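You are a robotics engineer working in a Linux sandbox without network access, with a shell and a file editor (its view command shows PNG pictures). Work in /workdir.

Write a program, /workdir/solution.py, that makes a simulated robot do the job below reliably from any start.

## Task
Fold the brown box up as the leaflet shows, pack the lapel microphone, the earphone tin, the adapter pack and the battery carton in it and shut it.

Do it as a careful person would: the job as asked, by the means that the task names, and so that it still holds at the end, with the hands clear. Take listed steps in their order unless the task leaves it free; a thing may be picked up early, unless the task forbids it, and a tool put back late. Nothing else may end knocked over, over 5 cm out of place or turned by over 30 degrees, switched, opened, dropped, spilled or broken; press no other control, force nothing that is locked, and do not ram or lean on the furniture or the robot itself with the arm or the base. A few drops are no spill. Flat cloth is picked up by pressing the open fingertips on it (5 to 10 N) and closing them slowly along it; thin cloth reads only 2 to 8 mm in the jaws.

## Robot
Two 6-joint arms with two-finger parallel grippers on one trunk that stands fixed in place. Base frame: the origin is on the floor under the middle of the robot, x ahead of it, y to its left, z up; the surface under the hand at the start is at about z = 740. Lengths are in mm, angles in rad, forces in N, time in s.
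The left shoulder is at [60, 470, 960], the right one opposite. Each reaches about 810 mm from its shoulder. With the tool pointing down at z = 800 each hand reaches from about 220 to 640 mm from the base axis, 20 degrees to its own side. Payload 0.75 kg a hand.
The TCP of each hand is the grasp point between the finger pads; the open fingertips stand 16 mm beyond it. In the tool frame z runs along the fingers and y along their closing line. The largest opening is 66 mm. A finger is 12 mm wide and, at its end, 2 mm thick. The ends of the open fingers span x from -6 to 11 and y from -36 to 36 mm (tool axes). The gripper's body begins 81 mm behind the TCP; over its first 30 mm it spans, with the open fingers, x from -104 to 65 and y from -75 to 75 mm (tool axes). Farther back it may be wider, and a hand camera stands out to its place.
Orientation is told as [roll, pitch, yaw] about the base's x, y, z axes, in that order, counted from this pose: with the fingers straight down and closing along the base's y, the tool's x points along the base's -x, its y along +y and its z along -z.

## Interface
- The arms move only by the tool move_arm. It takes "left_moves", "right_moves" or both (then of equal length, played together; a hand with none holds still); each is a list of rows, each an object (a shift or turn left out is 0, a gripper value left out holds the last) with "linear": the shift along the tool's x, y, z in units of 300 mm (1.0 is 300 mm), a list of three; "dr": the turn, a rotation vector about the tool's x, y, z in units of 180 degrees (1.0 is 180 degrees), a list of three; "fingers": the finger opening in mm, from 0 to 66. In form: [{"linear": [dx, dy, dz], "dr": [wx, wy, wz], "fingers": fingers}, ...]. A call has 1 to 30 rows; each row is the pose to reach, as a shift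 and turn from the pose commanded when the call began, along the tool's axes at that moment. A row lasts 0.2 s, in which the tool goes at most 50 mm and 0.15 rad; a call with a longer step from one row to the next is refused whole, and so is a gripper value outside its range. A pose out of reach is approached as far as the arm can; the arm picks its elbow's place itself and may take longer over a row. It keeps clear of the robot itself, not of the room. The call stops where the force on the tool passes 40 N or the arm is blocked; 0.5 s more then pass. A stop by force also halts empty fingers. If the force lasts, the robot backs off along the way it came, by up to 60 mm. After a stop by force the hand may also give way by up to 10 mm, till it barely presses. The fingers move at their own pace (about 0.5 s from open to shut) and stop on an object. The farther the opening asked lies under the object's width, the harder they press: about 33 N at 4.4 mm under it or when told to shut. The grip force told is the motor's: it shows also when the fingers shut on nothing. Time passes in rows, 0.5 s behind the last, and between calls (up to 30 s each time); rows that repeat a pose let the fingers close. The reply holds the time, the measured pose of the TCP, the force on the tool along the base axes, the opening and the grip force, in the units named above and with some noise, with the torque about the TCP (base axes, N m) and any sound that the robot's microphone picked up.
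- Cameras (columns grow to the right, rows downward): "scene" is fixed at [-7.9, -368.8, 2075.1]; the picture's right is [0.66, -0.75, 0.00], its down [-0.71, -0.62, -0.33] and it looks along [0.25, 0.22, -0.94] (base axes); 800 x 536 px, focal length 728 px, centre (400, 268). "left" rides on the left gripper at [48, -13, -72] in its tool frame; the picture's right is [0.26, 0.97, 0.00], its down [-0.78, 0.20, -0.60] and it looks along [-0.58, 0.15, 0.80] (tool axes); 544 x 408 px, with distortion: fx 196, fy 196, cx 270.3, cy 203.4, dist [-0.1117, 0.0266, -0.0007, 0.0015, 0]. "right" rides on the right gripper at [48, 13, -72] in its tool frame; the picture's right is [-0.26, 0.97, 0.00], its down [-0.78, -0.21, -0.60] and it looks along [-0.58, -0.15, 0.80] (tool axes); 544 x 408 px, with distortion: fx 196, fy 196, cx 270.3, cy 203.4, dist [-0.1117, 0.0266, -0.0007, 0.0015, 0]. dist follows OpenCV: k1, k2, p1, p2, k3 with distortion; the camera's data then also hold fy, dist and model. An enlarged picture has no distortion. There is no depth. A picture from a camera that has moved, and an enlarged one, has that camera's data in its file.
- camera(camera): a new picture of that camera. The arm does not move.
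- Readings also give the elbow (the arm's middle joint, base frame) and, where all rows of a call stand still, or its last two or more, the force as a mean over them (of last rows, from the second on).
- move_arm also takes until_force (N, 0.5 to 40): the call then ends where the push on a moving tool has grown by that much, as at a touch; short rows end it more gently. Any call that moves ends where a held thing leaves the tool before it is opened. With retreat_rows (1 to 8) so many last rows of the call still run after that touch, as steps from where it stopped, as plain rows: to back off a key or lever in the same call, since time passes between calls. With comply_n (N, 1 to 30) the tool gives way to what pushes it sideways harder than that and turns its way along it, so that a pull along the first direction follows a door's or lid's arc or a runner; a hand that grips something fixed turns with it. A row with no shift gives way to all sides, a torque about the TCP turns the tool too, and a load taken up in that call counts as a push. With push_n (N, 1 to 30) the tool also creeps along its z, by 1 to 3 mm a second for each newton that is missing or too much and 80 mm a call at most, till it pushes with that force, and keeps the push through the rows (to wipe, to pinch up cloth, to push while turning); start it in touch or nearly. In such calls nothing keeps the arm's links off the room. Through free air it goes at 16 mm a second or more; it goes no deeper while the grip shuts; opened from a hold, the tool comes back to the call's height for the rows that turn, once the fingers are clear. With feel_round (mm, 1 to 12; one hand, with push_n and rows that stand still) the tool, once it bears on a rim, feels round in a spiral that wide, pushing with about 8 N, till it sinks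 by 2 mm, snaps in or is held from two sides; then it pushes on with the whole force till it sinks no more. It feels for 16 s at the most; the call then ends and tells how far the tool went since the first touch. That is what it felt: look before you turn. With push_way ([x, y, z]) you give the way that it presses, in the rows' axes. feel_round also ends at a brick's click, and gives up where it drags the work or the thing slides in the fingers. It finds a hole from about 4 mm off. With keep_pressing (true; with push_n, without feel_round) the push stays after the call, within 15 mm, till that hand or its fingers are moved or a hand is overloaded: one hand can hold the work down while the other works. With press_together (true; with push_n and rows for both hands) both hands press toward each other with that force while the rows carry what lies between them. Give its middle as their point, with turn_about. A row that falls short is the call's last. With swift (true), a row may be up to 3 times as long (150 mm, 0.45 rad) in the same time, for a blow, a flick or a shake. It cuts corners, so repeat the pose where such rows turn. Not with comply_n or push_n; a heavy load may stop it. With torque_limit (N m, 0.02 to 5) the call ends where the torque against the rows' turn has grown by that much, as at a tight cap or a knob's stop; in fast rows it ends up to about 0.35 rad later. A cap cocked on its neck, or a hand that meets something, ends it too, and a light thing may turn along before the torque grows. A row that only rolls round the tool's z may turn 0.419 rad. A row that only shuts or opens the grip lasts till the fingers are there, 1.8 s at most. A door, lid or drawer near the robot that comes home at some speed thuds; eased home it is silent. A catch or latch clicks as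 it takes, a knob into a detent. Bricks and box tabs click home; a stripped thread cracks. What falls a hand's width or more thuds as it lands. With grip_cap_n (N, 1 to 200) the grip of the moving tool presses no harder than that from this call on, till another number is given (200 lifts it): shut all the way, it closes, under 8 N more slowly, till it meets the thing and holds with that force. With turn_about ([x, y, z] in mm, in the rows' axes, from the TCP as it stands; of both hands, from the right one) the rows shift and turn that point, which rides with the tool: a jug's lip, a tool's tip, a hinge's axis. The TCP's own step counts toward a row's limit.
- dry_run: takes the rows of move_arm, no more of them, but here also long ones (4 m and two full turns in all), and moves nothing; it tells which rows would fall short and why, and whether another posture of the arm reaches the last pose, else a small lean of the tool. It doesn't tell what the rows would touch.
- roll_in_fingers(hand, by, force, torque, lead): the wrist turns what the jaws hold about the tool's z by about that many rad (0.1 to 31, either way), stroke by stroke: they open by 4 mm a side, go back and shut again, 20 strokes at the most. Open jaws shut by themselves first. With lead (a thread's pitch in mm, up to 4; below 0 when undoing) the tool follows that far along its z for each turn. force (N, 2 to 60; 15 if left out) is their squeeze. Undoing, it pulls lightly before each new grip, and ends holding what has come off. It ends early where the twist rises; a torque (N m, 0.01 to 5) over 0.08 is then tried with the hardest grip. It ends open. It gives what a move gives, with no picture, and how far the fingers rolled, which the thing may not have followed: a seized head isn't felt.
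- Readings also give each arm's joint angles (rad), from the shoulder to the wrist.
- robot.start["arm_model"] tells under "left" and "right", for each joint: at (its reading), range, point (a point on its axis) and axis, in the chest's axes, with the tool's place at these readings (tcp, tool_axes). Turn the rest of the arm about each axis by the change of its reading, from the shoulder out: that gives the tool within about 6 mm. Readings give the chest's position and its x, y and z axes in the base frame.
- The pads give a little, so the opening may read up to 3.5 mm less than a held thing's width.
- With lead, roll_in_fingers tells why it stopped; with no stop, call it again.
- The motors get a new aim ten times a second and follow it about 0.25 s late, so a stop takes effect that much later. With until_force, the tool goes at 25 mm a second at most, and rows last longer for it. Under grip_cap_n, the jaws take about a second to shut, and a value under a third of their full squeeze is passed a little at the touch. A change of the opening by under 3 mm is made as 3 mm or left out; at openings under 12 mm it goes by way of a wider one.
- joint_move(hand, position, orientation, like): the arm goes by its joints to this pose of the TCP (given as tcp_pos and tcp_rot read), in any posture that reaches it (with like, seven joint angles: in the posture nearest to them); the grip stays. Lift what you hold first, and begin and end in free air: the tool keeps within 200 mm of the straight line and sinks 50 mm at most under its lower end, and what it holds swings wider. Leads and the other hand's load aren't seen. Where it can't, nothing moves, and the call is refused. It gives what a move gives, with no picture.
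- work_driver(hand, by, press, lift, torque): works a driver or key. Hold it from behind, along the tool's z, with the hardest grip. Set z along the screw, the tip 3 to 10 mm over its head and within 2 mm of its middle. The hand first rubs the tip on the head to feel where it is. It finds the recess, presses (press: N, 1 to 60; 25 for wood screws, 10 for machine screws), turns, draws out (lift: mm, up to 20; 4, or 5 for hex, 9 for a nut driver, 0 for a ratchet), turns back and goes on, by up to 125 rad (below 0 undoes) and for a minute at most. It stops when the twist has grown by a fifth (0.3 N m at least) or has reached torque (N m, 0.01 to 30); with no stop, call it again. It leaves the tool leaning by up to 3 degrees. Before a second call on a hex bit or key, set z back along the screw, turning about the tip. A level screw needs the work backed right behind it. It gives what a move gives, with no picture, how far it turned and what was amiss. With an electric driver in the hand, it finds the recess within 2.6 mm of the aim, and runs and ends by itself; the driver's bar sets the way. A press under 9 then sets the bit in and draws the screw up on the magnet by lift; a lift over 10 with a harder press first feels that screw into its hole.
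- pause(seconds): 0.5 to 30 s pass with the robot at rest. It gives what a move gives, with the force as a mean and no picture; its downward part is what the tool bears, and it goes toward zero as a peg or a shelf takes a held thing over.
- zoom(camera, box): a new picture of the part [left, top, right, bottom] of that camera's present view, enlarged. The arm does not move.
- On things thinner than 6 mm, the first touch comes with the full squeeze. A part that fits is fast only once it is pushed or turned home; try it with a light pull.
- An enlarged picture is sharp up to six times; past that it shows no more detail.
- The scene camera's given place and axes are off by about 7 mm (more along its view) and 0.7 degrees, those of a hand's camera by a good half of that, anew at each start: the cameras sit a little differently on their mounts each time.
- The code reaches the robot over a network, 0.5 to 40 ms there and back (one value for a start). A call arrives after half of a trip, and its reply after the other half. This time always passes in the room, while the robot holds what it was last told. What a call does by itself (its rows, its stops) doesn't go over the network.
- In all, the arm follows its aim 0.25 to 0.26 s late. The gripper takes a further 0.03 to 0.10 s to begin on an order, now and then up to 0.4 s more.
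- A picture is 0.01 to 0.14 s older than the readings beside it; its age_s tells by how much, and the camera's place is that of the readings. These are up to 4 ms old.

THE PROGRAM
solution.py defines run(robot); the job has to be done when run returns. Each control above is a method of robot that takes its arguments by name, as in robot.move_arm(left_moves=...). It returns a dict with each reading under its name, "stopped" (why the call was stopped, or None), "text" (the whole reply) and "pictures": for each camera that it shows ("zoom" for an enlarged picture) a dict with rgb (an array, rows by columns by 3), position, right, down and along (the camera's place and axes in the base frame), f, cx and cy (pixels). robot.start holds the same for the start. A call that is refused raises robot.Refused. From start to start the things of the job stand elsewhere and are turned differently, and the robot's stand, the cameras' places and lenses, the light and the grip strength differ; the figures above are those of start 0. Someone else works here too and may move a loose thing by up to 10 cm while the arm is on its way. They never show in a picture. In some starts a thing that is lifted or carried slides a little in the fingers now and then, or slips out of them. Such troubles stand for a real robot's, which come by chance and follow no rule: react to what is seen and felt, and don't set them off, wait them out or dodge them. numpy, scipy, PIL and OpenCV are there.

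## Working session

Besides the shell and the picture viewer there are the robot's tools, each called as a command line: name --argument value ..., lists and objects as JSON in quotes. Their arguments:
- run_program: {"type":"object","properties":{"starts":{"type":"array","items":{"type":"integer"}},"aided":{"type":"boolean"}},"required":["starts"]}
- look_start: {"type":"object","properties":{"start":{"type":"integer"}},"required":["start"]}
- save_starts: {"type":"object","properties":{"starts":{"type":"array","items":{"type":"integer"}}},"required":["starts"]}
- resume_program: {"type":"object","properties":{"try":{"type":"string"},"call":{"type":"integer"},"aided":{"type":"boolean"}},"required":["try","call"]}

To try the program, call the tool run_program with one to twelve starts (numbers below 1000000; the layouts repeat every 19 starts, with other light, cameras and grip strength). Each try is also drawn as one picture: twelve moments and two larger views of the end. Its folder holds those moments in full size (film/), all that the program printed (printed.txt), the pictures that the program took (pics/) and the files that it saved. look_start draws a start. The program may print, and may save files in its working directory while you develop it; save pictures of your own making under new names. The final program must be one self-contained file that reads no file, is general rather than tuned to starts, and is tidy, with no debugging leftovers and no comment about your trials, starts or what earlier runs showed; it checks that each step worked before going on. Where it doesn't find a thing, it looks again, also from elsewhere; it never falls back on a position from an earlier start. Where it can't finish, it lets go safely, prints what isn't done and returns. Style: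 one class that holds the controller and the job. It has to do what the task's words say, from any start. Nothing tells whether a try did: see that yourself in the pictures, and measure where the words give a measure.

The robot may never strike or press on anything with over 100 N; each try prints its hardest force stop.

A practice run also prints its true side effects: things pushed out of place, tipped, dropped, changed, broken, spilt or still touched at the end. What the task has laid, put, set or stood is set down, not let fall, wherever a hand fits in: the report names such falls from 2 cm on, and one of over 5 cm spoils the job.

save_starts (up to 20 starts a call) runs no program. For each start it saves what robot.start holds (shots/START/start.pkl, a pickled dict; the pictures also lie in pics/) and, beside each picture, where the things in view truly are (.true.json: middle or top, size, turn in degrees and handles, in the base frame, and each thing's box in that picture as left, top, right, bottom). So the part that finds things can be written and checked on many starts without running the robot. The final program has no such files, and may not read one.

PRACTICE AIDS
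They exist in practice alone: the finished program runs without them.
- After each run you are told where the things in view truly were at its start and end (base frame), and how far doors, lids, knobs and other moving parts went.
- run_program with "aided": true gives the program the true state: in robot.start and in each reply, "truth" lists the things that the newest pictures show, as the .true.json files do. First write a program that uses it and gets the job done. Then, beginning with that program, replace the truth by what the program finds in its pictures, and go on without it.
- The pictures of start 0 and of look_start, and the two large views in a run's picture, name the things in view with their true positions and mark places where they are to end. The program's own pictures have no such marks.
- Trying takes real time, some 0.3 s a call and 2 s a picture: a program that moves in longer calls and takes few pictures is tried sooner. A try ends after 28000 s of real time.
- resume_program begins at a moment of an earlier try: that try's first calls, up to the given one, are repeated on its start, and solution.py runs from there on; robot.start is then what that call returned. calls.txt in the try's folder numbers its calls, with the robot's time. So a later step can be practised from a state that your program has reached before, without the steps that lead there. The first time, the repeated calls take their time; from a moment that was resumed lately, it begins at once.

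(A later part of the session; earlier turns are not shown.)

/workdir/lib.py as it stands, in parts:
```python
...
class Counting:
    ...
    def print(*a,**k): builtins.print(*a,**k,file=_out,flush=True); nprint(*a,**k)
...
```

```bash
cd /workdir && grep -v "at [0-9]\{2\} \|at 1[0-3]" runs/078_start158/notes.txt | sed "s/'front wall': 89.5, 'wall top': 80.0, 'inner wall': 99.0, //; s/'near side': 90.0, 'near front ear': 89.5, //; s/'far side': 90.0, 'far front ear': 89.5, //" | cut -c1-230
```

```text
STEP fold_wing_far 508
  easiest right (32, np.int64(85)) 13.0
  easiest left (1, 66) 9.8
  [518] l round [-11, 59, 38] [27, 59, 24] e [0 0 3] w40 g0 {'back wall': 38.3, 'far back ear': 88.9, 'far wing': 69.2} box [ 0 -2] -0.5
  [519] l pinched [10, 59, 31] e [1 1 3] w2 g33 {'far wing': 73.4} box [ 0 -1] -0.2
  [527] l at 147 [-31, 58, 18] e [-2 -1  3] w2 g33 {'far wing': 137.1} box [ 0 -2] -0.5
  [528] l at 156 [-35, 58, 13] e [-3 -1  3] w2 g33 {'flap': -2.3, 'far wing': 145.8} box [ 0 -2] -0.8
  [529] l held [-35, 58, 14] e [-3 -1  3] w2 g33 {} box [ 0 -2] -0.7
  [531] l open [-15, 59, 31] [9, 60, 32] e [1 0 2] w24 g0 {'far wing': 87.0} box [ 0 -2] -0.7
SEE 537 fold_wing_far [431. -55.] -1.5 {'back wall': 38.5, 'near back ear': 86.1, 'far back ear': 89.6, 'far wing': 88.6} |  
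STEP fold_wing_near 537
  easiest right (32, np.int64(85)) 12.7
  easiest left (-1, -75) 12.1
  [545] l round [32, -54, -20] [32, -54, 20] e [0 0 0] w40 g0 {} box [ 0 -1] -0.3
  [546] l pinched [32, -54, 0] e [0 1 0] w2 g33 {} box [ 0 -1] -0.5
  [556] l held [-13, -55, 24] e [ 1  0 -2] w2 g33 {} box [ 0 -1] -0.3
  [558] l open [1, -54, 31] [23, -54, 22] e [ 0  0 -1] w24 g0 {'near wing': 69.2} box [ 0 -1] -0.3
SEE 564 fold_wing_near [432. -55.] -1.5 {'back wall': 38.7, 'near back ear': 85.1, 'near wing': 69.2, 'far back ear': 89.0, 'far wing': 88.2} |  
STEP fold_wing_near 564
  easiest right (32, np.int64(85)) 12.8
  easiest left (1, -66) 17.0
  [574] l round [-6, -57, 36] [31, -56, 22] e [ 0  0 -1] w40 g0 {} box [0 0] -0.5
  [575] l pinched [13, -56, 29] e [0 0 0] w2 g33 {} box [0 0] -0.5
  [583] l at 146 [-25, -57, 18] e [-1  0  1] w2 g33 {'near wing': 143.6} box [ 0 -1] -0.3
  [584] l at 156 [-28, -57, 13] e [-1  0  1] w2 g32 {'near wing': 152.4, 'flap': -13.0} box [ 0 -1] -0.3
  [585] l held [-27, -57, 13] e [-2  1  1] w2 g33 {} box [ 1 -1] -0.5
  [587] l open [-12, -57, 31] [12, -57, 32] e [0 0 1] w24 g0 {'near wing': 91.4, 'flap': -1.4, 'lid': 1.0} box [ 0 -1] -0.2
SEE 593 fold_wing_near [432. -55.] -1.5 {'back wall': 38.9, 'near back ear': 85.1, 'near wing': 92.6, 'far back ear': 88.6, 'far wing': 88.2} |  
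STEP fold_flap 593
  easiest right (32, np.int64(85)) 12.9
  easiest left (-1, 25) 5.8
  [601] l round [21, 1, -20] [21, 1, 20] e [1 0 0] w40 g0 {'back wall': 37.5} box [0 0] -0.2
  [602] l pinched [20, 0, 0] e [ 0 -1  0] w2 g33 {'flap': -0.3} box [0 0] -0.2
  [612] l held [-3, 0, 20] e [ 1 -2  0] w2 g33 {} box [0 1] -0.3
  [614] l open [1, 1, 24] [21, 1, 11] e [1 0 0] w24 g0 {'flap': 57.0, 'lid': 1.8} box [0 1] -0.2
SEE 620 fold_flap [433. -53.] -1.4 {'back wall': 38.6, 'flap': 56.8, 'near back ear': 85.5, 'near wing': 92.6, 'far back ear': 88.8, 'far wing': 88.8} |  
== saved rims call 620 t 1125.1
  find 621 earphone tin scene 0.14 [  43. -220.] 3
STEP fetch_earphone_tin 621
  easiest right (16, 0, 1) 1.1
  find 623 earphone tin hand 0.06 [  43. -221.] 122
  easiest right (16, 0, 1) 1.1
  [629] r at earphone tin [11, -218, 11] [77, -217, 11] e [-1  0  0] w66 g0 {} box [ 0 -1] -0.3
  [637] r down [12, 52, 11] [59, 52, 11] e [ 2 -1  2] w48 g23 {} box [ 0 -1] -0.3
SEE 641 fetch_earphone_tin [433. -53.] -1.4 {'back wall': 38.6, 'flap': 56.8, 'near back ear': 85.5, 'near wing': 92.6, 'far back ear': 89.2, 'far wing': 88.8} |  
  find 642 earphone tin scene 0.02 [35. 49.] 92
  find 643 battery carton scene 0.07 [ -98. -206.] 178
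STEP fetch_battery_carton 643
  easiest right (0, 0, 1) 2.0
  find 645 battery carton hand 0.08 [ -99. -207.] 178
  easiest right (0, 0, 1) 2.0
  [652] r at battery carton [-123, -205, 11] [-73, -207, 11] e [0 0 1] w50 g0 {} box [ 0 -1] -0.3
  [660] r down [-53, 46, 9] [-22, 46, 9] e [-2 -1  1] w31 g23 {} box [ 0 -1] -0.3
SEE 664 fetch_battery_carton [433. -53.] -1.4 {'back wall': 38.6, 'flap': 56.4, 'near back ear': 85.5, 'near wing': 92.6, 'far back ear': 89.2, 'far wing': 88.8} |  
  find 665 battery carton scene 0.37 [-38.  46.] -178
  find 666 lapel microphone scene 0.06 [ 124. -228.] 178
STEP fetch_lapel_microphone 666
  easiest right (0, 0, 1) 5.9
  find 668 lapel microphone hand 0.11 [ 123. -230.] 178
  easiest right (0, 0, 1) 5.9
  [675] r at lapel microphone [88, -225, 10] [154, -228, 9] e [-3  1 -1] w66 g0 {} box [ 0 -1] -0.3
  [683] r down [10, -25, 12] [55, -25, 12] e [-1  0  3] w45 g22 {} box [ 0 -1] -0.3
SEE 687 fetch_lapel_microphone [433. -53.] -1.4 {'back wall': 38.7, 'flap': 56.0, 'near back ear': 85.5, 'near wing': 92.6, 'far back ear': 89.4, 'far wing': 88.8} |  
  find 688 lapel microphone scene 0.08 [ 32. -27.] 180
  find 689 adapter pack scene 0.08 [ -31. -213.] 171
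STEP fetch_adapter_pack 689
  easiest right (0, 0, 1) 16.3
  find 691 adapter pack hand 0.29 [ -33. -214.] 171
  easiest right (0, 0, 1) 16.3
  [698] r at adapter pack [-60, -209, 8] [-7, -218, 8] e [-2 -1 -2] w54 g0 {} box [ 0 -1] -0.3
  [706] r down [-53, -29, 11] [-18, -29, 11] e [1 0 2] w35 g23 {} box [ 0 -1] -0.3
SEE 710 fetch_adapter_pack [433. -53.] -1.4 {'back wall': 38.7, 'flap': 56.0, 'near back ear': 85.5, 'near wing': 92.6, 'far back ear': 89.4, 'far wing': 88.8} |  
  find 711 adapter pack scene 0.24 [-36. -30.] 180
  find 712 earphone tin scene 0.03 [35. 49.] 2
  find 713 battery carton scene 0.28 [-38.  46.] -180
  find 714 lapel microphone scene 0.12 [ 32. -26.] -180
  find 715 adapter pack scene 0.28 [-36. -31.] 179
== saved packed call 715 t 1246.3
STEP shut 715
  easiest right -1 17.1
  [723] r stop [-32, -96, 35] [34, -96, 35] e [ 0  1 -1] w66 g0 {} box [ 0 -1] -0.3
  [727] l over [-31, 6, 101] [35, 6, 101] e [ 2 -1  1] w66 g1 {'back wall': 90.5, 'lid': 61.9, 'wall top': 81.2, 'inner wall': 97.8} box [0 0] -0.3
  [734] r on lid [1, -86, 130] [1, -33, 123] e [0 0 1] w53 g0 {'far back ear': 90.0} box [0 0] -0.3
  [741] l stop [-33, 99, 36] [33, 99, 36] e [0 2 1] w66 g0 {'near back ear': 89.6} box [0 0] -0.4
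  [742] r f0 [0. 0. 0.] [1, -32, 124] [2, -82, 126] e [1 2 3] w50 g0 {'lid': 60.4} box [0 0] -0.4
  [743] r f1 [-1. -1. -1.] [2, -81, 116] [2, -35, 122] e [ 1 -2  0] w46 g0 {'flap': 64.7, 'back wall': 88.9, 'lid': 63.9} box [0 0] -0.4
  [744] r f2 [-1. -0. -1.] [2, -77, 111] [2, -36, 121] e [ 2 -3 -1] w42 g1 {'flap': 75.9, 'lid': 65.1} box [0 0] -0.4
  [745] r f3 [-1.  1. -1.] [1, -71, 109] [1, -36, 122] e [ 2 -2  0] w38 g1 {'flap': 86.3, 'back wall': 86.2, 'lid': 66.7} box [0 0] -0.0
  [746] r f4 [-0.  2. -2.] [1, -67, 105] [1, -36, 119] e [ 2 -2  0] w34 g1 {'flap': 95.3, 'back wall': 84.3, 'lid': 69.5} box [0 0] -0.0
  [747] r insist [-1.  3. -2.] [1, -67, 105] [1, -37, 119] e [ 2 -2  0] w34 g1 {} box [0 0] -0.0
  [748] r insist [-1.  4. -2.] [1, -67, 106] [1, -36, 120] e [ 2 -1  1] w34 g2 {} box [0 1] -0.0
  [749] r insist [-1.  4. -3.] [1, -67, 106] [1, -36, 121] e [ 1 -1  1] w34 g1 {} box [0 1] -0.4
  [750] r f0 [-1.  5. -4.] [0, -40, 112] [1, -69, 95] e [0 1 1] w34 g1 {'flap': 98.8, 'lid': 72.1} box [0 1] -0.4
  [751] r f1 [-1.  5. -4.] [0, -73, 79] [0, -44, 97] e [-1  0 -4] w34 g1 {'back wall': 85.6, 'lid': 76.6} box [-1  2] -0.0
  [752] r f2 [-2.  3. -2.] [0, -78, 71] [1, -48, 89] e [-2  0 -3] w34 g3 {'flap': 92.0, 'lid': 79.5} box [-2  2] -0.4
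  [753] r f3 [-1.  3. -0.] [0, -78, 67] [1, -48, 84] e [-1  3  2] w34 g1 {'flap': 90.9, 'lid': 81.2} box [-1  3] -0.0
  [754] r f0 [-1.  3. -1.] [-1, -79, 64] [-1, -46, 82] e [-3  6  3] w38 g0 {} box [-1  2] -0.0
  [755] r f1 [-1.  1. -2.] [-3, -86, 62] [-3, -45, 79] e [-4  6  1] w46 g1 {'back wall': 86.5, 'lid': 82.6} box [-2  1] -0.0
  [756] r f2 [ 0. -1. -2.] [0, -100, 65] [0, -48, 75] e [-2  1 -3] w53 g1 {'lid': 84.4} box [-1  0] -0.0
  [757] r f3 [-1. -2. -0.] [1, -106, 75] [2, -50, 74] e [ 1 -1  0] w56 g0 {} box [-1  0] 0.3
  [758] r f4 [-1. -2.  0.] [1, -108, 81] [2, -50, 70] e [1 0 0] w59 g1 {'lid': 86.2} box [-1  0] 0.3
  [759] r f5 [-2. -2.  0.] [2, -109, 72] [2, -51, 60] e [ 1 -1  1] w59 g0 {'near wing': 90.5, 'flap': 89.0, 'lid': 89.9, 'far wing': 87.9} box [-1  0] -0.0
  [760] r f6 [-1. -2. -1.] [1, -110, 62] [1, -52, 50] e [ 0 -1 -1] w59 g0 {'flap': 86.0, 'back wall': 87.5, 'lid': 93.7} box [-1  0] -0.1
  [761] r insist [-1. -1. -0.] [1, -110, 61] [1, -52, 49] e [ 0 -1 -2] w59 g0 {} box [-1  0] -0.1
  [762] r insist [-1. -1.  1.] [1, -110, 60] [1, -52, 48] e [ 0 -1 -2] w59 g0 {} box [-1  0] -0.1
  [763] r insist [-1. -0.  2.] [1, -109, 60] [1, -52, 48] e [ 0 -1 -2] w58 g0 {} box [-1  0] -0.1
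  [763] r pressed [1, -109, 60] [1, -52, 48] e [ 0 -1 -2] w58 g0 {} box [-1  0] -0.1
SEE 769 shut [432. -52.] -1.2 {'back wall': 87.8, 'lid': 92.7, 'flap': 86.9, 'near back ear': 85.6, 'near wing': 92.6, 'far back ear': 89.4, 'far wing': 88.8} |  
```

View /workdir/runs/078_start158/film.png

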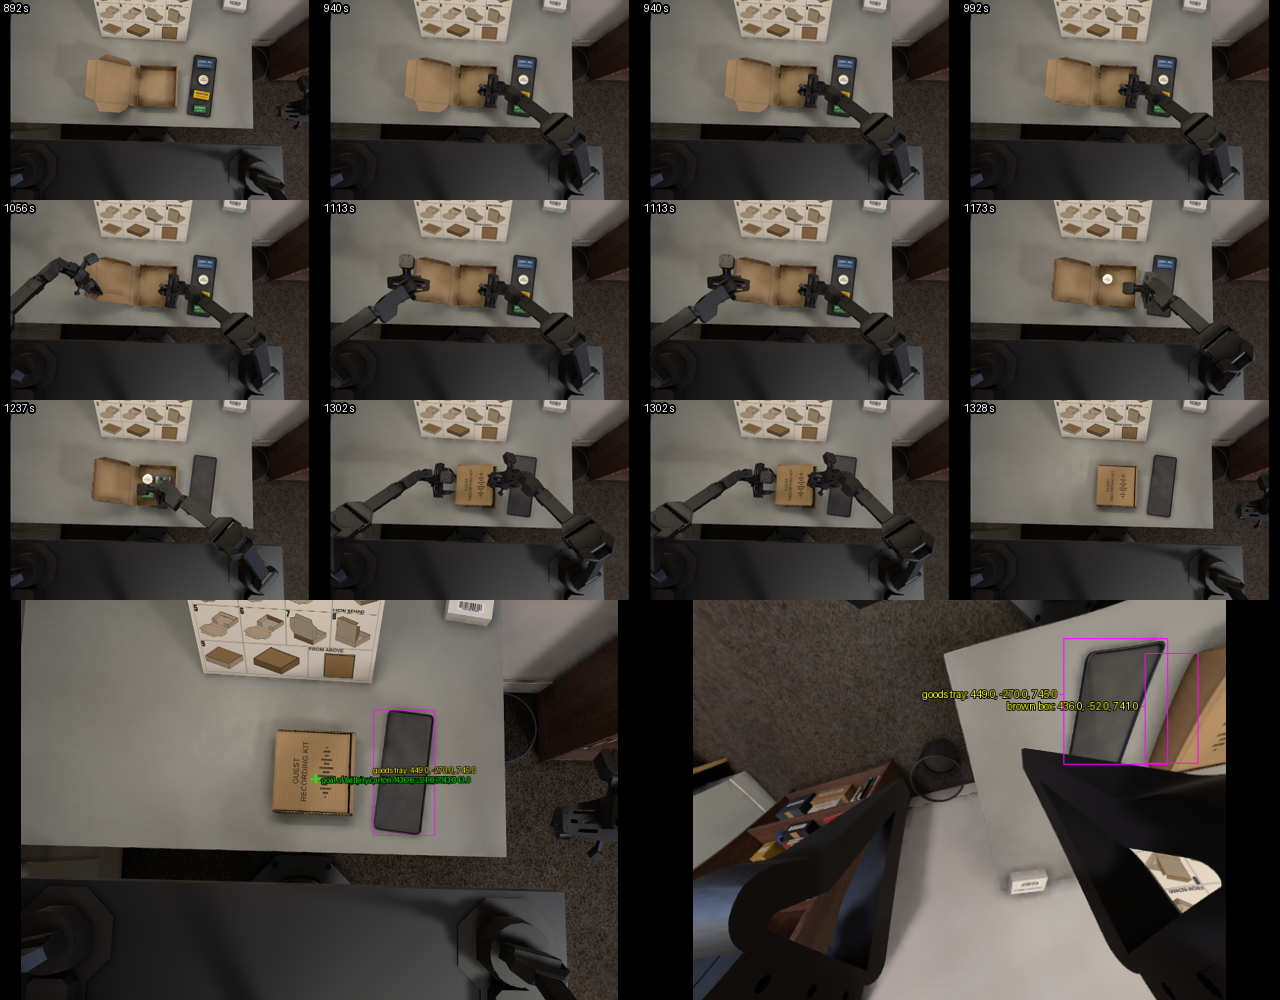

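```bash
cd /workdir && cat src/b_goods.py; sed -n 110,217p src/b_blank.py; cat src/b_fit.py
```

```text
# ---------------------------------------------------------------- the goods in a picture
# A thing's frame: origin in its middle, x across it, y along it, z up.

# Size, radius of the corners, heights between which the colour is at its widest, colour, place in the box.
Thing = namedtuple("Thing", "size corner flank colour spot")
GOODS = {"earphone tin": Thing((49, 49, 20), 24.5, (7, 10), "white", (34, 50)),
         "battery carton": Thing((32, 56, 18), 0.5, (-9, 9), "green", (-36, 46)),
         "lapel microphone": Thing((46, 82, 21), 8.0, (-4.5, 4.5), "blue", (34, -26)),
         "adapter pack": Thing((36, 74, 20), 0.5, (-10, 10), "yellow", (-36, -29))}
FOOT = TABLE + 3.5                     # between the heights of the goods' tray and the box's floor


def body(thing, whole=False):
    """Points that span a thing, or what has its colour."""
    half, ways = np.array(thing.size) / 2, np.radians(np.arange(7.5, 360, 15))
    ways = np.c_[np.cos(ways), np.sin(ways)]
    rim = np.sign(ways) * (half[:2] - thing.corner) + thing.corner * ways
    return np.array([(x, y, z) for x, y in rim for z in ((-half[2], half[2]) if whole else thing.flank)])


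def jaws_frame(thing, G):
    """A frame in the middle of a thing with x along the way to shut the jaws and y level; and the thing's width that way."""
    across = 0 if abs(G[2, 0]) < 0.7 else 2
    x = G[:3, across]
    if thing.size[0] == thing.size[1]:
        across = 0 if abs(G[2, 2]) > 0.5 else 2
        x = np.eye(3)[0] if lies_flat(G) else G[:3, 2] if across else unit(np.cross([0, 0, 1], G[:3, 2]))
    x = x if x[0] > 0 else -x
    y = unit(np.cross([0, 0, 1], x))
    return pose(np.column_stack([x, y, np.cross(x, y)]), G[:3, 3]), thing.size[across]


def lies_flat(G):
    return abs(G[2, 2]) > 0.98


def tint(rgb, colour):
    """How strongly each pixel has a colour, and levels at which to part that from the rest."""
    rgb = cv2.GaussianBlur(rgb, (0, 0), 0.7).astype(np.float32)
    grey = rgb[(abs(warmth(rgb) - 0.03) < 0.08) & (rgb.mean(2) > 70)]
    r, g, b = (rgb * np.median(grey) / np.median(grey, axis=0)).transpose(2, 0, 1)
    if colour == "white":
        return np.minimum(r, b), np.linspace(0.8 * np.median(grey), 235, 8)
    more, less, levels = {"blue": (b, r, (0.1, 0.16, 0.24)), "green": (g, np.maximum(r, b), (0.05, 0.09, 0.14)),
                          "yellow": (np.minimum(r, g), b, (0.2, 0.3, 0.42))}[colour]
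    return (more - less) / (more + less + 40), levels


def patches(picture, camera, thing):
    """Each patch of a thing's colour and about its size: a first guess at the thing's pose, and
    planes through the camera that enclose the patch."""
    image, levels = tint(picture["rgb"], thing.colour)
    ways = np.radians(np.arange(0, 360, 10))
    ways = np.c_[np.cos(ways), np.sin(ways)]
    for level in levels:
        mask = (image > level).astype(np.uint8)
        for contour in cv2.findContours(mask, cv2.RETR_LIST, cv2.CHAIN_APPROX_SIMPLE)[0]:
            if cv2.contourArea(contour, oriented=True) > -60:
                continue
            rays = rays_of(picture, camera, cv2.convexHull(contour)[:, 0] + 0.5)
            centre, sides, turn = cv2.minAreaRect(np.float32(at_height(camera, rays, FOOT + 0.7 * thing.size[2])))
            if 0.5 * thing.size[1] < max(sides) < 1.8 * thing.size[1] and min(sides) > 0.4 * thing.size[0]:
                along = unit(rays.mean(0))
                across = np.array([unit(np.cross(along, camera[:3, 1])), unit(np.cross(along, np.cross(along, camera[:3, 1])))])
                reach = (rays @ across.T / (rays @ along)[:, None] @ ways.T).max(0) + 0.3 / picture["f"]
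                normals = (ways @ across - np.outer(reach, along)) / np.hypot(1, reach)[:, None]
                yield (pose(rz(np.radians(turn + 90 * (sides[0] > sides[1]))), [*centre, FOOT + thing.size[2] / 2]),
                       np.c_[normals, -normals @ camera[:3, 3]])


def fit_thing(thing, planes, start, free):
    """Moves a thing, by some of the six parts of a nudge, till it touches the planes from inside.
    Gives how badly it then fits (0 is perfect) and its pose."""
    points, parts = body(thing), np.eye(6)[list(free)] * [1, 1, 1, 6, 6, 6]

    def gaps(x):
        return np.r_[(carry(nudged(start, x @ parts), points) @ planes[:, :3].T).max(0) + planes[:, 3], 0.02 * x]

    fit = least_squares(gaps, np.zeros(len(parts)), loss="cauchy", max_nfev=30)
    return np.log1p((fit.fun[:len(planes)] / 1.5) ** 2).mean(), nudged(start, fit.x @ parts)


def find_thing(picture, camera, thing, near, reach=330):
    """The patch that is most like a thing lying flat, within reach of a place: how badly it fits,
    the thing's pose and the patch's planes. None if there is no such patch."""
    found = [(*fit_thing(thing, planes, start, (0, 1, 5)), planes) for start, planes in patches(picture, camera, thing)
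             if np.linalg.norm(start[:2, 3] - near[:2]) < reach]
    return min(found, key=lambda f: f[0] + np.linalg.norm(f[1][:2, 3] - near[:2]) / 400, default=None)
    return (a[..., 0] - a[..., 2]) / (a[..., 0] + a[..., 2] + 25)


def search_blank(picture, camera):
    """Coarse pose of the flat blank on the table, and how well it matches (1 is perfect)."""
    cell = 4.0
    xs, ys = np.arange(-100, 1100, cell), np.arange(-700, 800, cell)
    top = from_above(picture, camera, shift([0, 0, TABLE + CARD]), xs, ys)
    warm = warmth(top)
    lit = top.mean(2) > 45
    warm -= np.median(warm[lit & (abs(xs - 500) < 250)[:, None] & (abs(ys) < 450)[None]].clip(max=0.12))
    score = (np.clip((warm - 0.09) / 0.04, -1, 1) * np.where(lit, 1, 0.3)).astype(np.float32)
    best, mid = (-np.inf,), 100
    for yaw in np.radians(np.arange(-50, 51, 2)):
        shape = np.zeros((2 * mid + 1, 2 * mid + 1), np.uint8)
        cv2.fillPoly(shape, [np.round((OUTLINE @ rz(yaw)[:2, :2].T)[:, ::-1] / cell + mid).astype(np.int32)], 1)
        ring = cv2.dilate(shape, np.ones((9, 9), np.uint8)) - shape
        match = cv2.matchTemplate(score, (shape / shape.sum() - ring / ring.sum()).astype(np.float32), cv2.TM_CCORR)
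        i, j = np.unravel_index(match.argmax(), match.shape)
        best = max(best, (match[i, j] / 2, yaw, xs[i + mid], ys[j + mid]))
    return pose(rz(best[1]), [best[2], best[3], TABLE]), best[0]


def fit_rim(picture, camera, trust=0.01):
    """Refines a camera's pose in the box frame on the flat blank's rim; `trust` is how many pixels
    a shift of the camera by 1 mm counts. Gives the pose and its covariance, or None."""
    points, normals = outline_samples()
    rgb = picture["rgb"].astype(np.float32)
    brown, light = gaussian_filter(rgb[..., 0] - rgb[..., 2], 0.6), rgb.mean(2)
    height, width = light.shape
    x = np.zeros(6)
    for reach in (24, 16, 10, 6, 4, 3, 3):
        T = nudged(camera, x)
        facing = ((T[:3, 3] - points) * normals).sum(1) > 0
        rim = points + np.outer(np.where(facing, 0, CARD), [0, 0, 1])
        px = project(picture, T, rim)
        along = project(picture, T, rim + np.cross(normals, [0, 0, 1])) - px
        n = np.c_[-along[:, 1], along[:, 0]] / (np.linalg.norm(along, axis=1)[:, None] + 1e-9)
        n *= np.sign(((project(picture, T, rim + normals) - px) * n).sum(1))[:, None]
        steps = np.arange(-reach - 3, reach + 3.01, 0.5)
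        line = px[:, None] + steps[None, :, None] * n[:, None]
        b, lum = sample(brown, line), sample(light, line)
        fall = (b[:, :-4] - b[:, 4:])[:, 4:-4]
        i, k = np.arange(len(px)), np.clip(fall.argmax(1), 1, fall.shape[1] - 2)
        before, peak, after = fall[i, k - 1], fall[i, k], fall[i, k + 1]
        offset = steps[k + 6] + 0.5 * np.clip(0.5 * (before - after) / np.minimum(before - 2 * peak + after, -1e-6), -1, 1)
        ok = (px > 4).all(1) & (px < [width - 4, height - 4]).all(1) & ((rim - T[:3, 3]) @ T[:3, 2] > 20)
        ok &= (peak > 8) & (lum[i, k + 12] > 0.55 * lum[i, k]) & (b[i, k + 12] < b[i, k] - 0.2 * lum[i, k])
        if ok.sum() < 30:
            return None
        seen = (px + offset[:, None] * n)[ok]

        def misses(x):
            off = ((project(picture, nudged(camera, x), rim[ok]) - seen) * n[ok]).sum(1)
            return np.r_[off, np.tile(trust * x[:3] / 10, 100), 0.01 * x[3:]]

        fit = least_squares(misses, x, loss="cauchy", f_scale=max(reach / 8, 0.4))
        x = fit.x
    if (abs(fit.fun[:ok.sum()]) < 0.8).mean() < 0.75:
        return None
    return nudged(camera, x), 0.25 * np.linalg.inv(fit.jac.T @ fit.jac)


FINGER_ENDS = [np.array([[-2.8, s * 33.2, 16], [8.4, s * 33.2, 16], [8.4, s * 35, 16]]) for s in (1, -1)]


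def fingertip_bounds(pictures, mount):
    """For each open fingertip in a hand camera's view: some directions, and how far it reaches along them."""
    light = np.sort([p["rgb"].mean(2) for p in pictures], axis=0)[-2].astype(np.float32)
    fine = cv2.resize(light, None, fx=4, fy=4, interpolation=cv2.INTER_CUBIC)
    rows, columns = np.indices(fine.shape)
    bounds = []
    for end in FINGER_ENDS:
        middle = end.mean(0)
        tip, root = project(pictures[0], mount, np.array([middle, middle * [1, 1.1, 0]]))
        near = np.hypot(columns / 4 - tip[0], rows / 4 - tip[1]) < 30
        dark = near & (fine < np.percentile(fine[near], [4, 80]).mean())
        _, labels, stats, _ = cv2.connectedComponentsWithStats(dark.astype(np.uint8))
        finger = labels == 1 + stats[1:, cv2.CC_STAT_AREA].argmax()
        ways = np.array([rz(a)[:2, :2] @ unit(tip - root) for a in np.radians([-50, -25, 0, 25, 50])])
        bounds.append((ways, ((np.c_[columns[finger], rows[finger]] + 0.5) / 4 @ ways.T).max(0)))
    return bounds



def free_strip(picture, camera, box):
    """The table's edge in front of the flat blank and the foot of the leaflet's stand behind it, each as x at y = 0 and a slope."""
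    cell = 2.0
    xs, ys = np.arange(120, 900, cell), np.arange(-420, 420, cell)
    light = np.log(from_above(picture, camera, shift([0, 0, TABLE]), xs, ys).mean(2) + 12)
    blank = np.zeros(light.shape, np.uint8)
    corners = carry(box, np.c_[OUTLINE, 0 * OUTLINE[:, 0]])
    cv2.fillPoly(blank, [np.round((corners[:, 1::-1] - [ys[0], xs[0]]) / cell).astype(np.int32)], 1)
    rise = gaussian_filter(light, (1, 3), order=(1, 0)) * (cv2.dilate(blank, np.ones((7, 7), np.uint8)) == 0)

    def lines(image, starts, span, slopes):
        y = np.arange(*span, 6.0)
        x = starts[:, None, None] + np.outer(slopes, y)
        return map_coordinates(image, [(x - xs[0]) / cell, (0 * x + y - ys[0]) / cell], order=1)

    starts, slopes = np.arange(160, box[0, 3] - 60, cell), np.linspace(-0.06, 0.06, 25)
    i, j = divmod(lines(rise, starts, (-410, 410), slopes).mean(2).argmax(), len(slopes))
    edge = starts[i], slopes[j]
    starts, slopes = np.arange(box[0, 3] + 130, 820, cell), np.linspace(-0.36, 0.36, 73)
    strength = np.percentile(lines(abs(rise), starts, (-120, 170), slopes), 35, axis=2)
    first = np.argmax(strength.max(1) > 0.4 * strength.max())
    i, j = np.unravel_index(strength[first:first + 5].argmax(), (5, len(slopes)))
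    return edge, (starts[first + i], slopes[j])
# ---------------------------------------------------------------- the half-folded box in a picture

FOLDS = [panel for panel in PANELS if panel != "floor"]
SLABS = [(panel, corners) for panel, (*_, corners) in PANELS.items()]
SLABS += [("inner wall", [(s * 70, -193), (s * 69, -196.3), (s * 37.5, -196.3), (s * 36.5, -193)][::s]) for s in (1, -1)]


@cache
def slab_points(step=4.0):
    """The corners of both faces of all slabs, and points along their cut edges with the ways
    these face; each with the number of its slab."""
    corners, cuts = [], []
    flat = [np.float32(outline) for _, outline in SLABS]
    for i, outline in enumerate(flat):
        corners += [(i, x, y, z) for x, y in outline for z in (0, CARD)]
        for a, b in zip(outline, np.roll(outline, -1, 0)):
            out = unit([a[1] - b[1], b[0] - a[0]])
            out *= np.sign(out @ (a - outline.mean(0)))
            count = int(np.linalg.norm(b - a) / step)
            for p in a + np.outer((np.arange(count) + 0.5) / max(count, 1), b - a):
                if all(cv2.pointPolygonTest(other, tuple(p + out), False) < 0 for other in flat):
                    cuts.append((i, *p, CARD / 2, *out, 0))
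    return np.array(corners), np.array(cuts)


def on_slabs(motions, rows, columns=slice(1, 4), moved=1):
    """Points or ways listed with the numbers of their slabs, carried by the slabs' motions."""
    M = motions[rows[:, 0].astype(int)]
    return np.einsum("nij,nj->ni", M[:, :3, :3], rows[:, columns]) + moved * M[:, :3, 3]


def slab_motions(box, angles):
    motions = folded(angles)
    return box @ np.array([motions[panel] for panel, _ in SLABS])


def paint(picture, camera, motions):
    """Which slab (counted from 1) each pixel would show."""
    rows = slab_points()[0]
    corners = on_slabs(motions, rows)
    px = np.round(16 * (project(picture, camera, corners) - 0.5)).astype(np.int32)
    ends = np.searchsorted(rows[:, 0], np.arange(len(SLABS) + 1))
    shown = np.zeros(picture["rgb"].shape[:2], np.uint8)
    for i in np.argsort(np.add.reduceat(corners[:, 2], ends[:-1]) / np.diff(ends)):
        cv2.fillConvexPoly(shown, cv2.convexHull(px[ends[i]:ends[i + 1]]), int(i) + 1, shift=4)
    return shown


def covered(picture, camera, shapes):
    """The pixels that convex shapes, each given by points in the room, would cover."""
    mask = np.zeros(picture["rgb"].shape[:2], np.uint8)
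    for points in shapes:
        px = project(picture, camera, np.asarray(points, float)).clip(-9999, 9999)
        cv2.fillConvexPoly(mask, cv2.convexHull(np.round(px).astype(np.int32)), 1)
    return mask > 0


def rays_of(picture, camera, px):
    """The ways in the room along which pixels look."""
    flat = (px.reshape(-1, 1, 2) - [picture["cx"], picture["cy"]]) / [picture["f"], picture.get("fy", picture["f"])]
    if "dist" in picture:
        flat = cv2.undistortPoints(flat, np.eye(3), np.array(picture["dist"]))
    return flat.reshape(px.shape) @ camera[:3, :2].T + camera[:3, 2]


def at_height(camera, rays, z):
    """The x and y at which a camera's rays come down to a height."""
    return camera[:2, 3] + rays[..., :2] * (camera[2, 3] - z) / np.maximum(-rays[..., 2:], 1e-3)


def card_evidence(rgb, plain, ground, hidden):
    """For each pixel, how much it looks like card (-1 to 1) and like a dark cut edge of it (0 to 1).
    `plain` marks where nothing else is as brown, `ground` the brownish floor of the room among
    that, and `hidden` what the arms cover."""
    warm, light = warmth(cv2.GaussianBlur(rgb, (0, 0), 0.6)), np.log(rgb.mean(2, dtype=np.float32) + 10)
    warm = (warm - np.percentile(warm[plain & ~hidden & (light > 4)], 25)) / 0.1 - 1
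    warm = np.where(ground, 1.8 * (warm - 0.4), warm)
    like = np.where((light < 3.2) | (warm > 4), np.minimum(warm, 0), 1.3 * warm).clip(-1, 1)
    dark = cv2.morphologyEx(light, cv2.MORPH_BLACKHAT, cv2.getStructuringElement(cv2.MORPH_ELLIPSE, (7, 7)))
    dark = np.minimum(cv2.GaussianBlur(dark, (0, 0), 1) / 0.3, 1) * np.clip(2 * cv2.GaussianBlur(like, (0, 0), 1.5) + 0.8, 0, 1)
    like = 0.55 * like + 0.45 * cv2.dilate(like, np.ones((3, 3), np.uint8))      # painted slabs come out half a pixel too wide
    return np.where(hidden, 0, np.where(plain, like, np.minimum(like, -0.05))), np.where(hidden, 0.2, dark)


def likeness(picture, camera, evidence, box, angles):
    """How well a box so placed and folded explains the picture."""
    like, dark = evidence
    motions, cuts = slab_motions(box, angles), slab_points()[1]
    shown = paint(picture, camera, motions)
    points = on_slabs(motions, cuts)
    sight = camera[:3, 3] - points
    facing = (on_slabs(motions, cuts, slice(4, 7), 0) * sight).sum(1) / np.linalg.norm(sight, axis=1)
    px = project(picture, camera, points)
    column, row = np.clip(px, 0, np.array(shown.shape[::-1]) - 1).astype(int).T
    expected = 0.7 * np.maximum(facing, 0) * (shown[row, column] == cuts[:, 0] + 1)
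    return cv2.mean(like, shown)[0] * cv2.countNonZero(shown) + 25 * expected @ (sample(dark, px) - expected / 2)


def climb(score, x, moves, steps):
    """Goes uphill along the given moves, in ever smaller steps. Gives the score and the place."""
    best = score(x)
    for step in steps:
        for _ in range(12):
            before = best
            for move in moves:
                for sign in (step, -step):
                    gone = False
                    while (value := score(x + sign * move)) > best:
                        best, x, gone = value, x + sign * move, True
                    if gone:
                        break
            if best < before + 5:
                break
    return best, x


def fit_box(picture, camera, evidence, box, guesses, loose):
    """The box's pose and fold angles that explain a picture best. Each guess holds all angles, and
    the first is the likeliest. Only the `loose` angles may change; those on which the guesses differ
    are searched for most widely."""
    known, guesses = guesses[0], np.array([[0, 0, 0] + [guess[fold] for fold in loose] for guess in guesses])
    doubtful = np.ptp(guesses, axis=0) > 1
    least = np.array([-70 if fold.endswith(" ear") else -4 for fold in loose])
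    middle = carry(box, [0, 70 * np.cos(np.radians(known["back wall"])), 0])

    def unpack(x):
        return shift([*x[:2], 0] + middle) @ pose(rz(x[2] / 150), 0) @ shift(-middle) @ box, {**known, **dict(zip(loose, x[3:]))}

    def score(x):
        surprise = np.log1p(((x - guesses) / np.where(doubtful, 8, 3))[:, 3:] ** 2).sum(1) + 4 * (np.arange(len(guesses)) > 0)
        return likeness(picture, camera, evidence, *unpack(x)) - 20 * surprise.min() if (x[3:] >= least).all() else -np.inf

    def best(results):
        return max(results, key=lambda result: result[0])[1]

    placing = list(np.eye(3 + len(loose))[:3])
    bends = [{fold: 0.35 if fold in ("back wall", "lid") else 1} for fold in loose]
    bends += [{"back wall": 1, "lid": -1.2}, {"front wall": 1, "wall top": -1}, {"front wall": 1, "wall top": -2}, {"wall top": 2, "inner wall": -2.2}]
    bending = [np.r_[0, 0, 0, [bend.get(fold, 0) for fold in loose]] for bend in bends if set(bend) <= set(loose)]
    starts = [climb(score, guess, placing, (16, 4, 1)) for guess in guesses]
    x = best(starts)
    if doubtful.any():
        tries = np.tile([x, guesses[0]], (50 * min(doubtful.sum(), 3) ** 2, 1))
        tries[:, doubtful] = np.random.default_rng(0).uniform(guesses.min(0) - 12, guesses.max(0) + 12, tries.shape)[:, doubtful]
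        tries = [start for _, start in starts] + sorted(tries, key=score)[-3:]
        x = best(climb(score, start, placing + [bend for bend in bending if bend[doubtful].any()], (4, 1.5)) for start in tries)
    for _ in range(2):
        for i, fold in enumerate(loose):
            tries = np.tile(x, (64, 1))
            tries[1:, 3 + i] = np.linspace(least[i], 120, 63)
            x = max(tries, key=score)
        x = climb(score, x, placing + bending, (2, 1, 0.4))[1]
    return unpack(x)


def misfit(picture, camera, evidence, box, angles):
    """The share of a box's outline along which the picture shows no card inside or card outside."""
    shown = paint(picture, camera, slab_motions(box, angles))
    solid, near, far = (shown > 0).astype(np.uint8), np.ones((7, 7), np.uint8), np.ones((15, 15), np.uint8)
    inside = (cv2.erode(solid, near) > cv2.erode(solid, far)) & (shown != 1)
    outside = cv2.dilate(solid, far) > cv2.dilate(solid, near)
    return ((evidence[0][inside] < -0.5).sum() + (evidence[0][outside] > 0.5).sum()) / (outside.sum() + 1) if outside.any() else 1.0
```

```bash
cd /workdir && grep -B3 "box has moved" runs/0[5-7]*/out.txt | grep -E "STEP|check|moved" | cut -c1-150 | tail -60; cat outs.sh
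```

```text
#!/bin/bash
# outs.sh N : short account of the last N runs
cd /workdir; for d in $(ls -d runs/* | tail -${1:-1}); do echo "== $d"; python3 - $d $2 <<'Q'
import sys,re,ast
prev={}; line=''; brief=len(sys.argv)>2; steps=[]
for l in open(sys.argv[1]+'/out.txt'):
    l=l.rstrip()
    if l.startswith('STEP'): line=l[5:]; steps.append(line.split()[0])
    elif l.startswith('SEE'):
        m=re.match(r'SEE (\d+) \S+ (\[.*?\]) (\S+) (\{.*\}) \|(.*)',l); A=eval(m.group(4))
        ch={k:round(v) for k,v in A.items() if abs(v-prev.get(k,0))>3}; prev=A
        if not brief or 'misfit' in m.group(5) or 'xy' in m.group(5) or line.endswith('_18',0,len(line.split()[0]) if line else 0) or (len(steps)>1 and steps[-1] in steps[:-1] and steps[-1]!='slide') or steps[-1:]==['shut']: print(' ',line,'->',*re.sub(r'[.\[\]]','',m.group(2)).split(),m.group(3),ch or '',m.group(5).strip())
        line=''
    elif 'easiest' in l:
        if float(l.split()[-1])<-3: print('   ',l.strip())
    elif l.startswith('  find'):
        w=l.split()
        if 'TRUE' in l or 'None' in l or float(w[5])>1.6: print('  ',l)
    elif l.startswith(('left','right','blank','{','SOUND','scene fit True','scene [0.','edge')) and 'thud' not in l or not l: pass
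    elif l.startswith('cal rms'): print('   ',l[:13],l[l.index('box'):])
    elif l.startswith(('  upset','Backing')) and 'force' in l: pass
    elif l.startswith('STOP'): print('   ',steps[-1:],l[:60])
    else: print('   ',l[:160])
print('  steps',len(steps),'slides',steps.count('slide'))
Q
done | tr -d "'" | sed 's/np.float64//g'
```

```bash
cd /workdir && ls runs | wc -l; grep -l "has moved" runs/*/out.txt | wc -l; for f in $(grep -l "has moved" runs/*/out.txt | tail -25); do echo $f $(grep -E "^STEP|has moved|  check" $f | grep -B2 "has moved" | tr '\n' ' ' | cut -c1-200); done; grep -h "not where" runs/*/out.txt | wc -l
```

```text
146
1
runs/047_start12/out.txt STEP fold the far wing 557 STEP fold the far wing 587 upset: the box has moved by 19
0
```

```bash
cd /workdir && grep -H "^scene \[" runs/*/out.txt | awk -F'[][]' '{split($2,a," "); if (a[1]>3) print $0}' | head; grep -H "  check" runs/*/out.txt | awk '$4>9' | head -20; python3 - <<'E'
import glob,re,numpy as np
for f in sorted(glob.glob('/workdir/runs/0[5-7]*/out.txt')):
    prev=None
    for l in open(f):
        m=re.match(r'SEE (\d+) (\S+) \[(.*?)\] (\S+)',l)
        if m:
            p=np.array([float(x) for x in m.group(3).split()])
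            if prev is not None and m.group(2)!='slide' and np.linalg.norm(p-prev)>18: print(f[14:26],m.group(1),m.group(2),p-prev)
            prev=p
E
```

```text
052_start1/o 53 slide_the_box [-9. 41.]
052_start2/o 53 slide_the_box [ 2. 35.]
052_start2/o 507 slide_the_box [  -8. -130.]
052_start2/o 524 slide_the_box [ -5. -18.]
052_start4/o 53 slide_the_box [-10.  59.]
052_start4/o 560 slide_the_box [ -11. -125.]
052_start6/o 51 slide_the_box [-30.  98.]
053_start1/o 53 slide_the_box [-8. 41.]
053_start1/o 155 slide_the_box [   4. -116.]
053_start1/o 169 slide_the_box [ -1. -22.]
053_start2/o 53 slide_the_box [ 2. 35.]
053_start2/o 176 slide_the_box [   3. -107.]
053_start2/o 189 slide_the_box [ -4. -25.]
053_start6/o 51 slide_the_box [-28.  97.]
053_start6/o 155 slide_the_box [   4. -117.]
053_start6/o 168 slide_the_box [ -2. -20.]
056_start104 200 turn_ear_in_near_front [ 3. 28.]
056_start104 207 turn_ear_in_near_front [976.   0.]
066_start136 600 fold_rim_near_wing [-18.  -5.]
```

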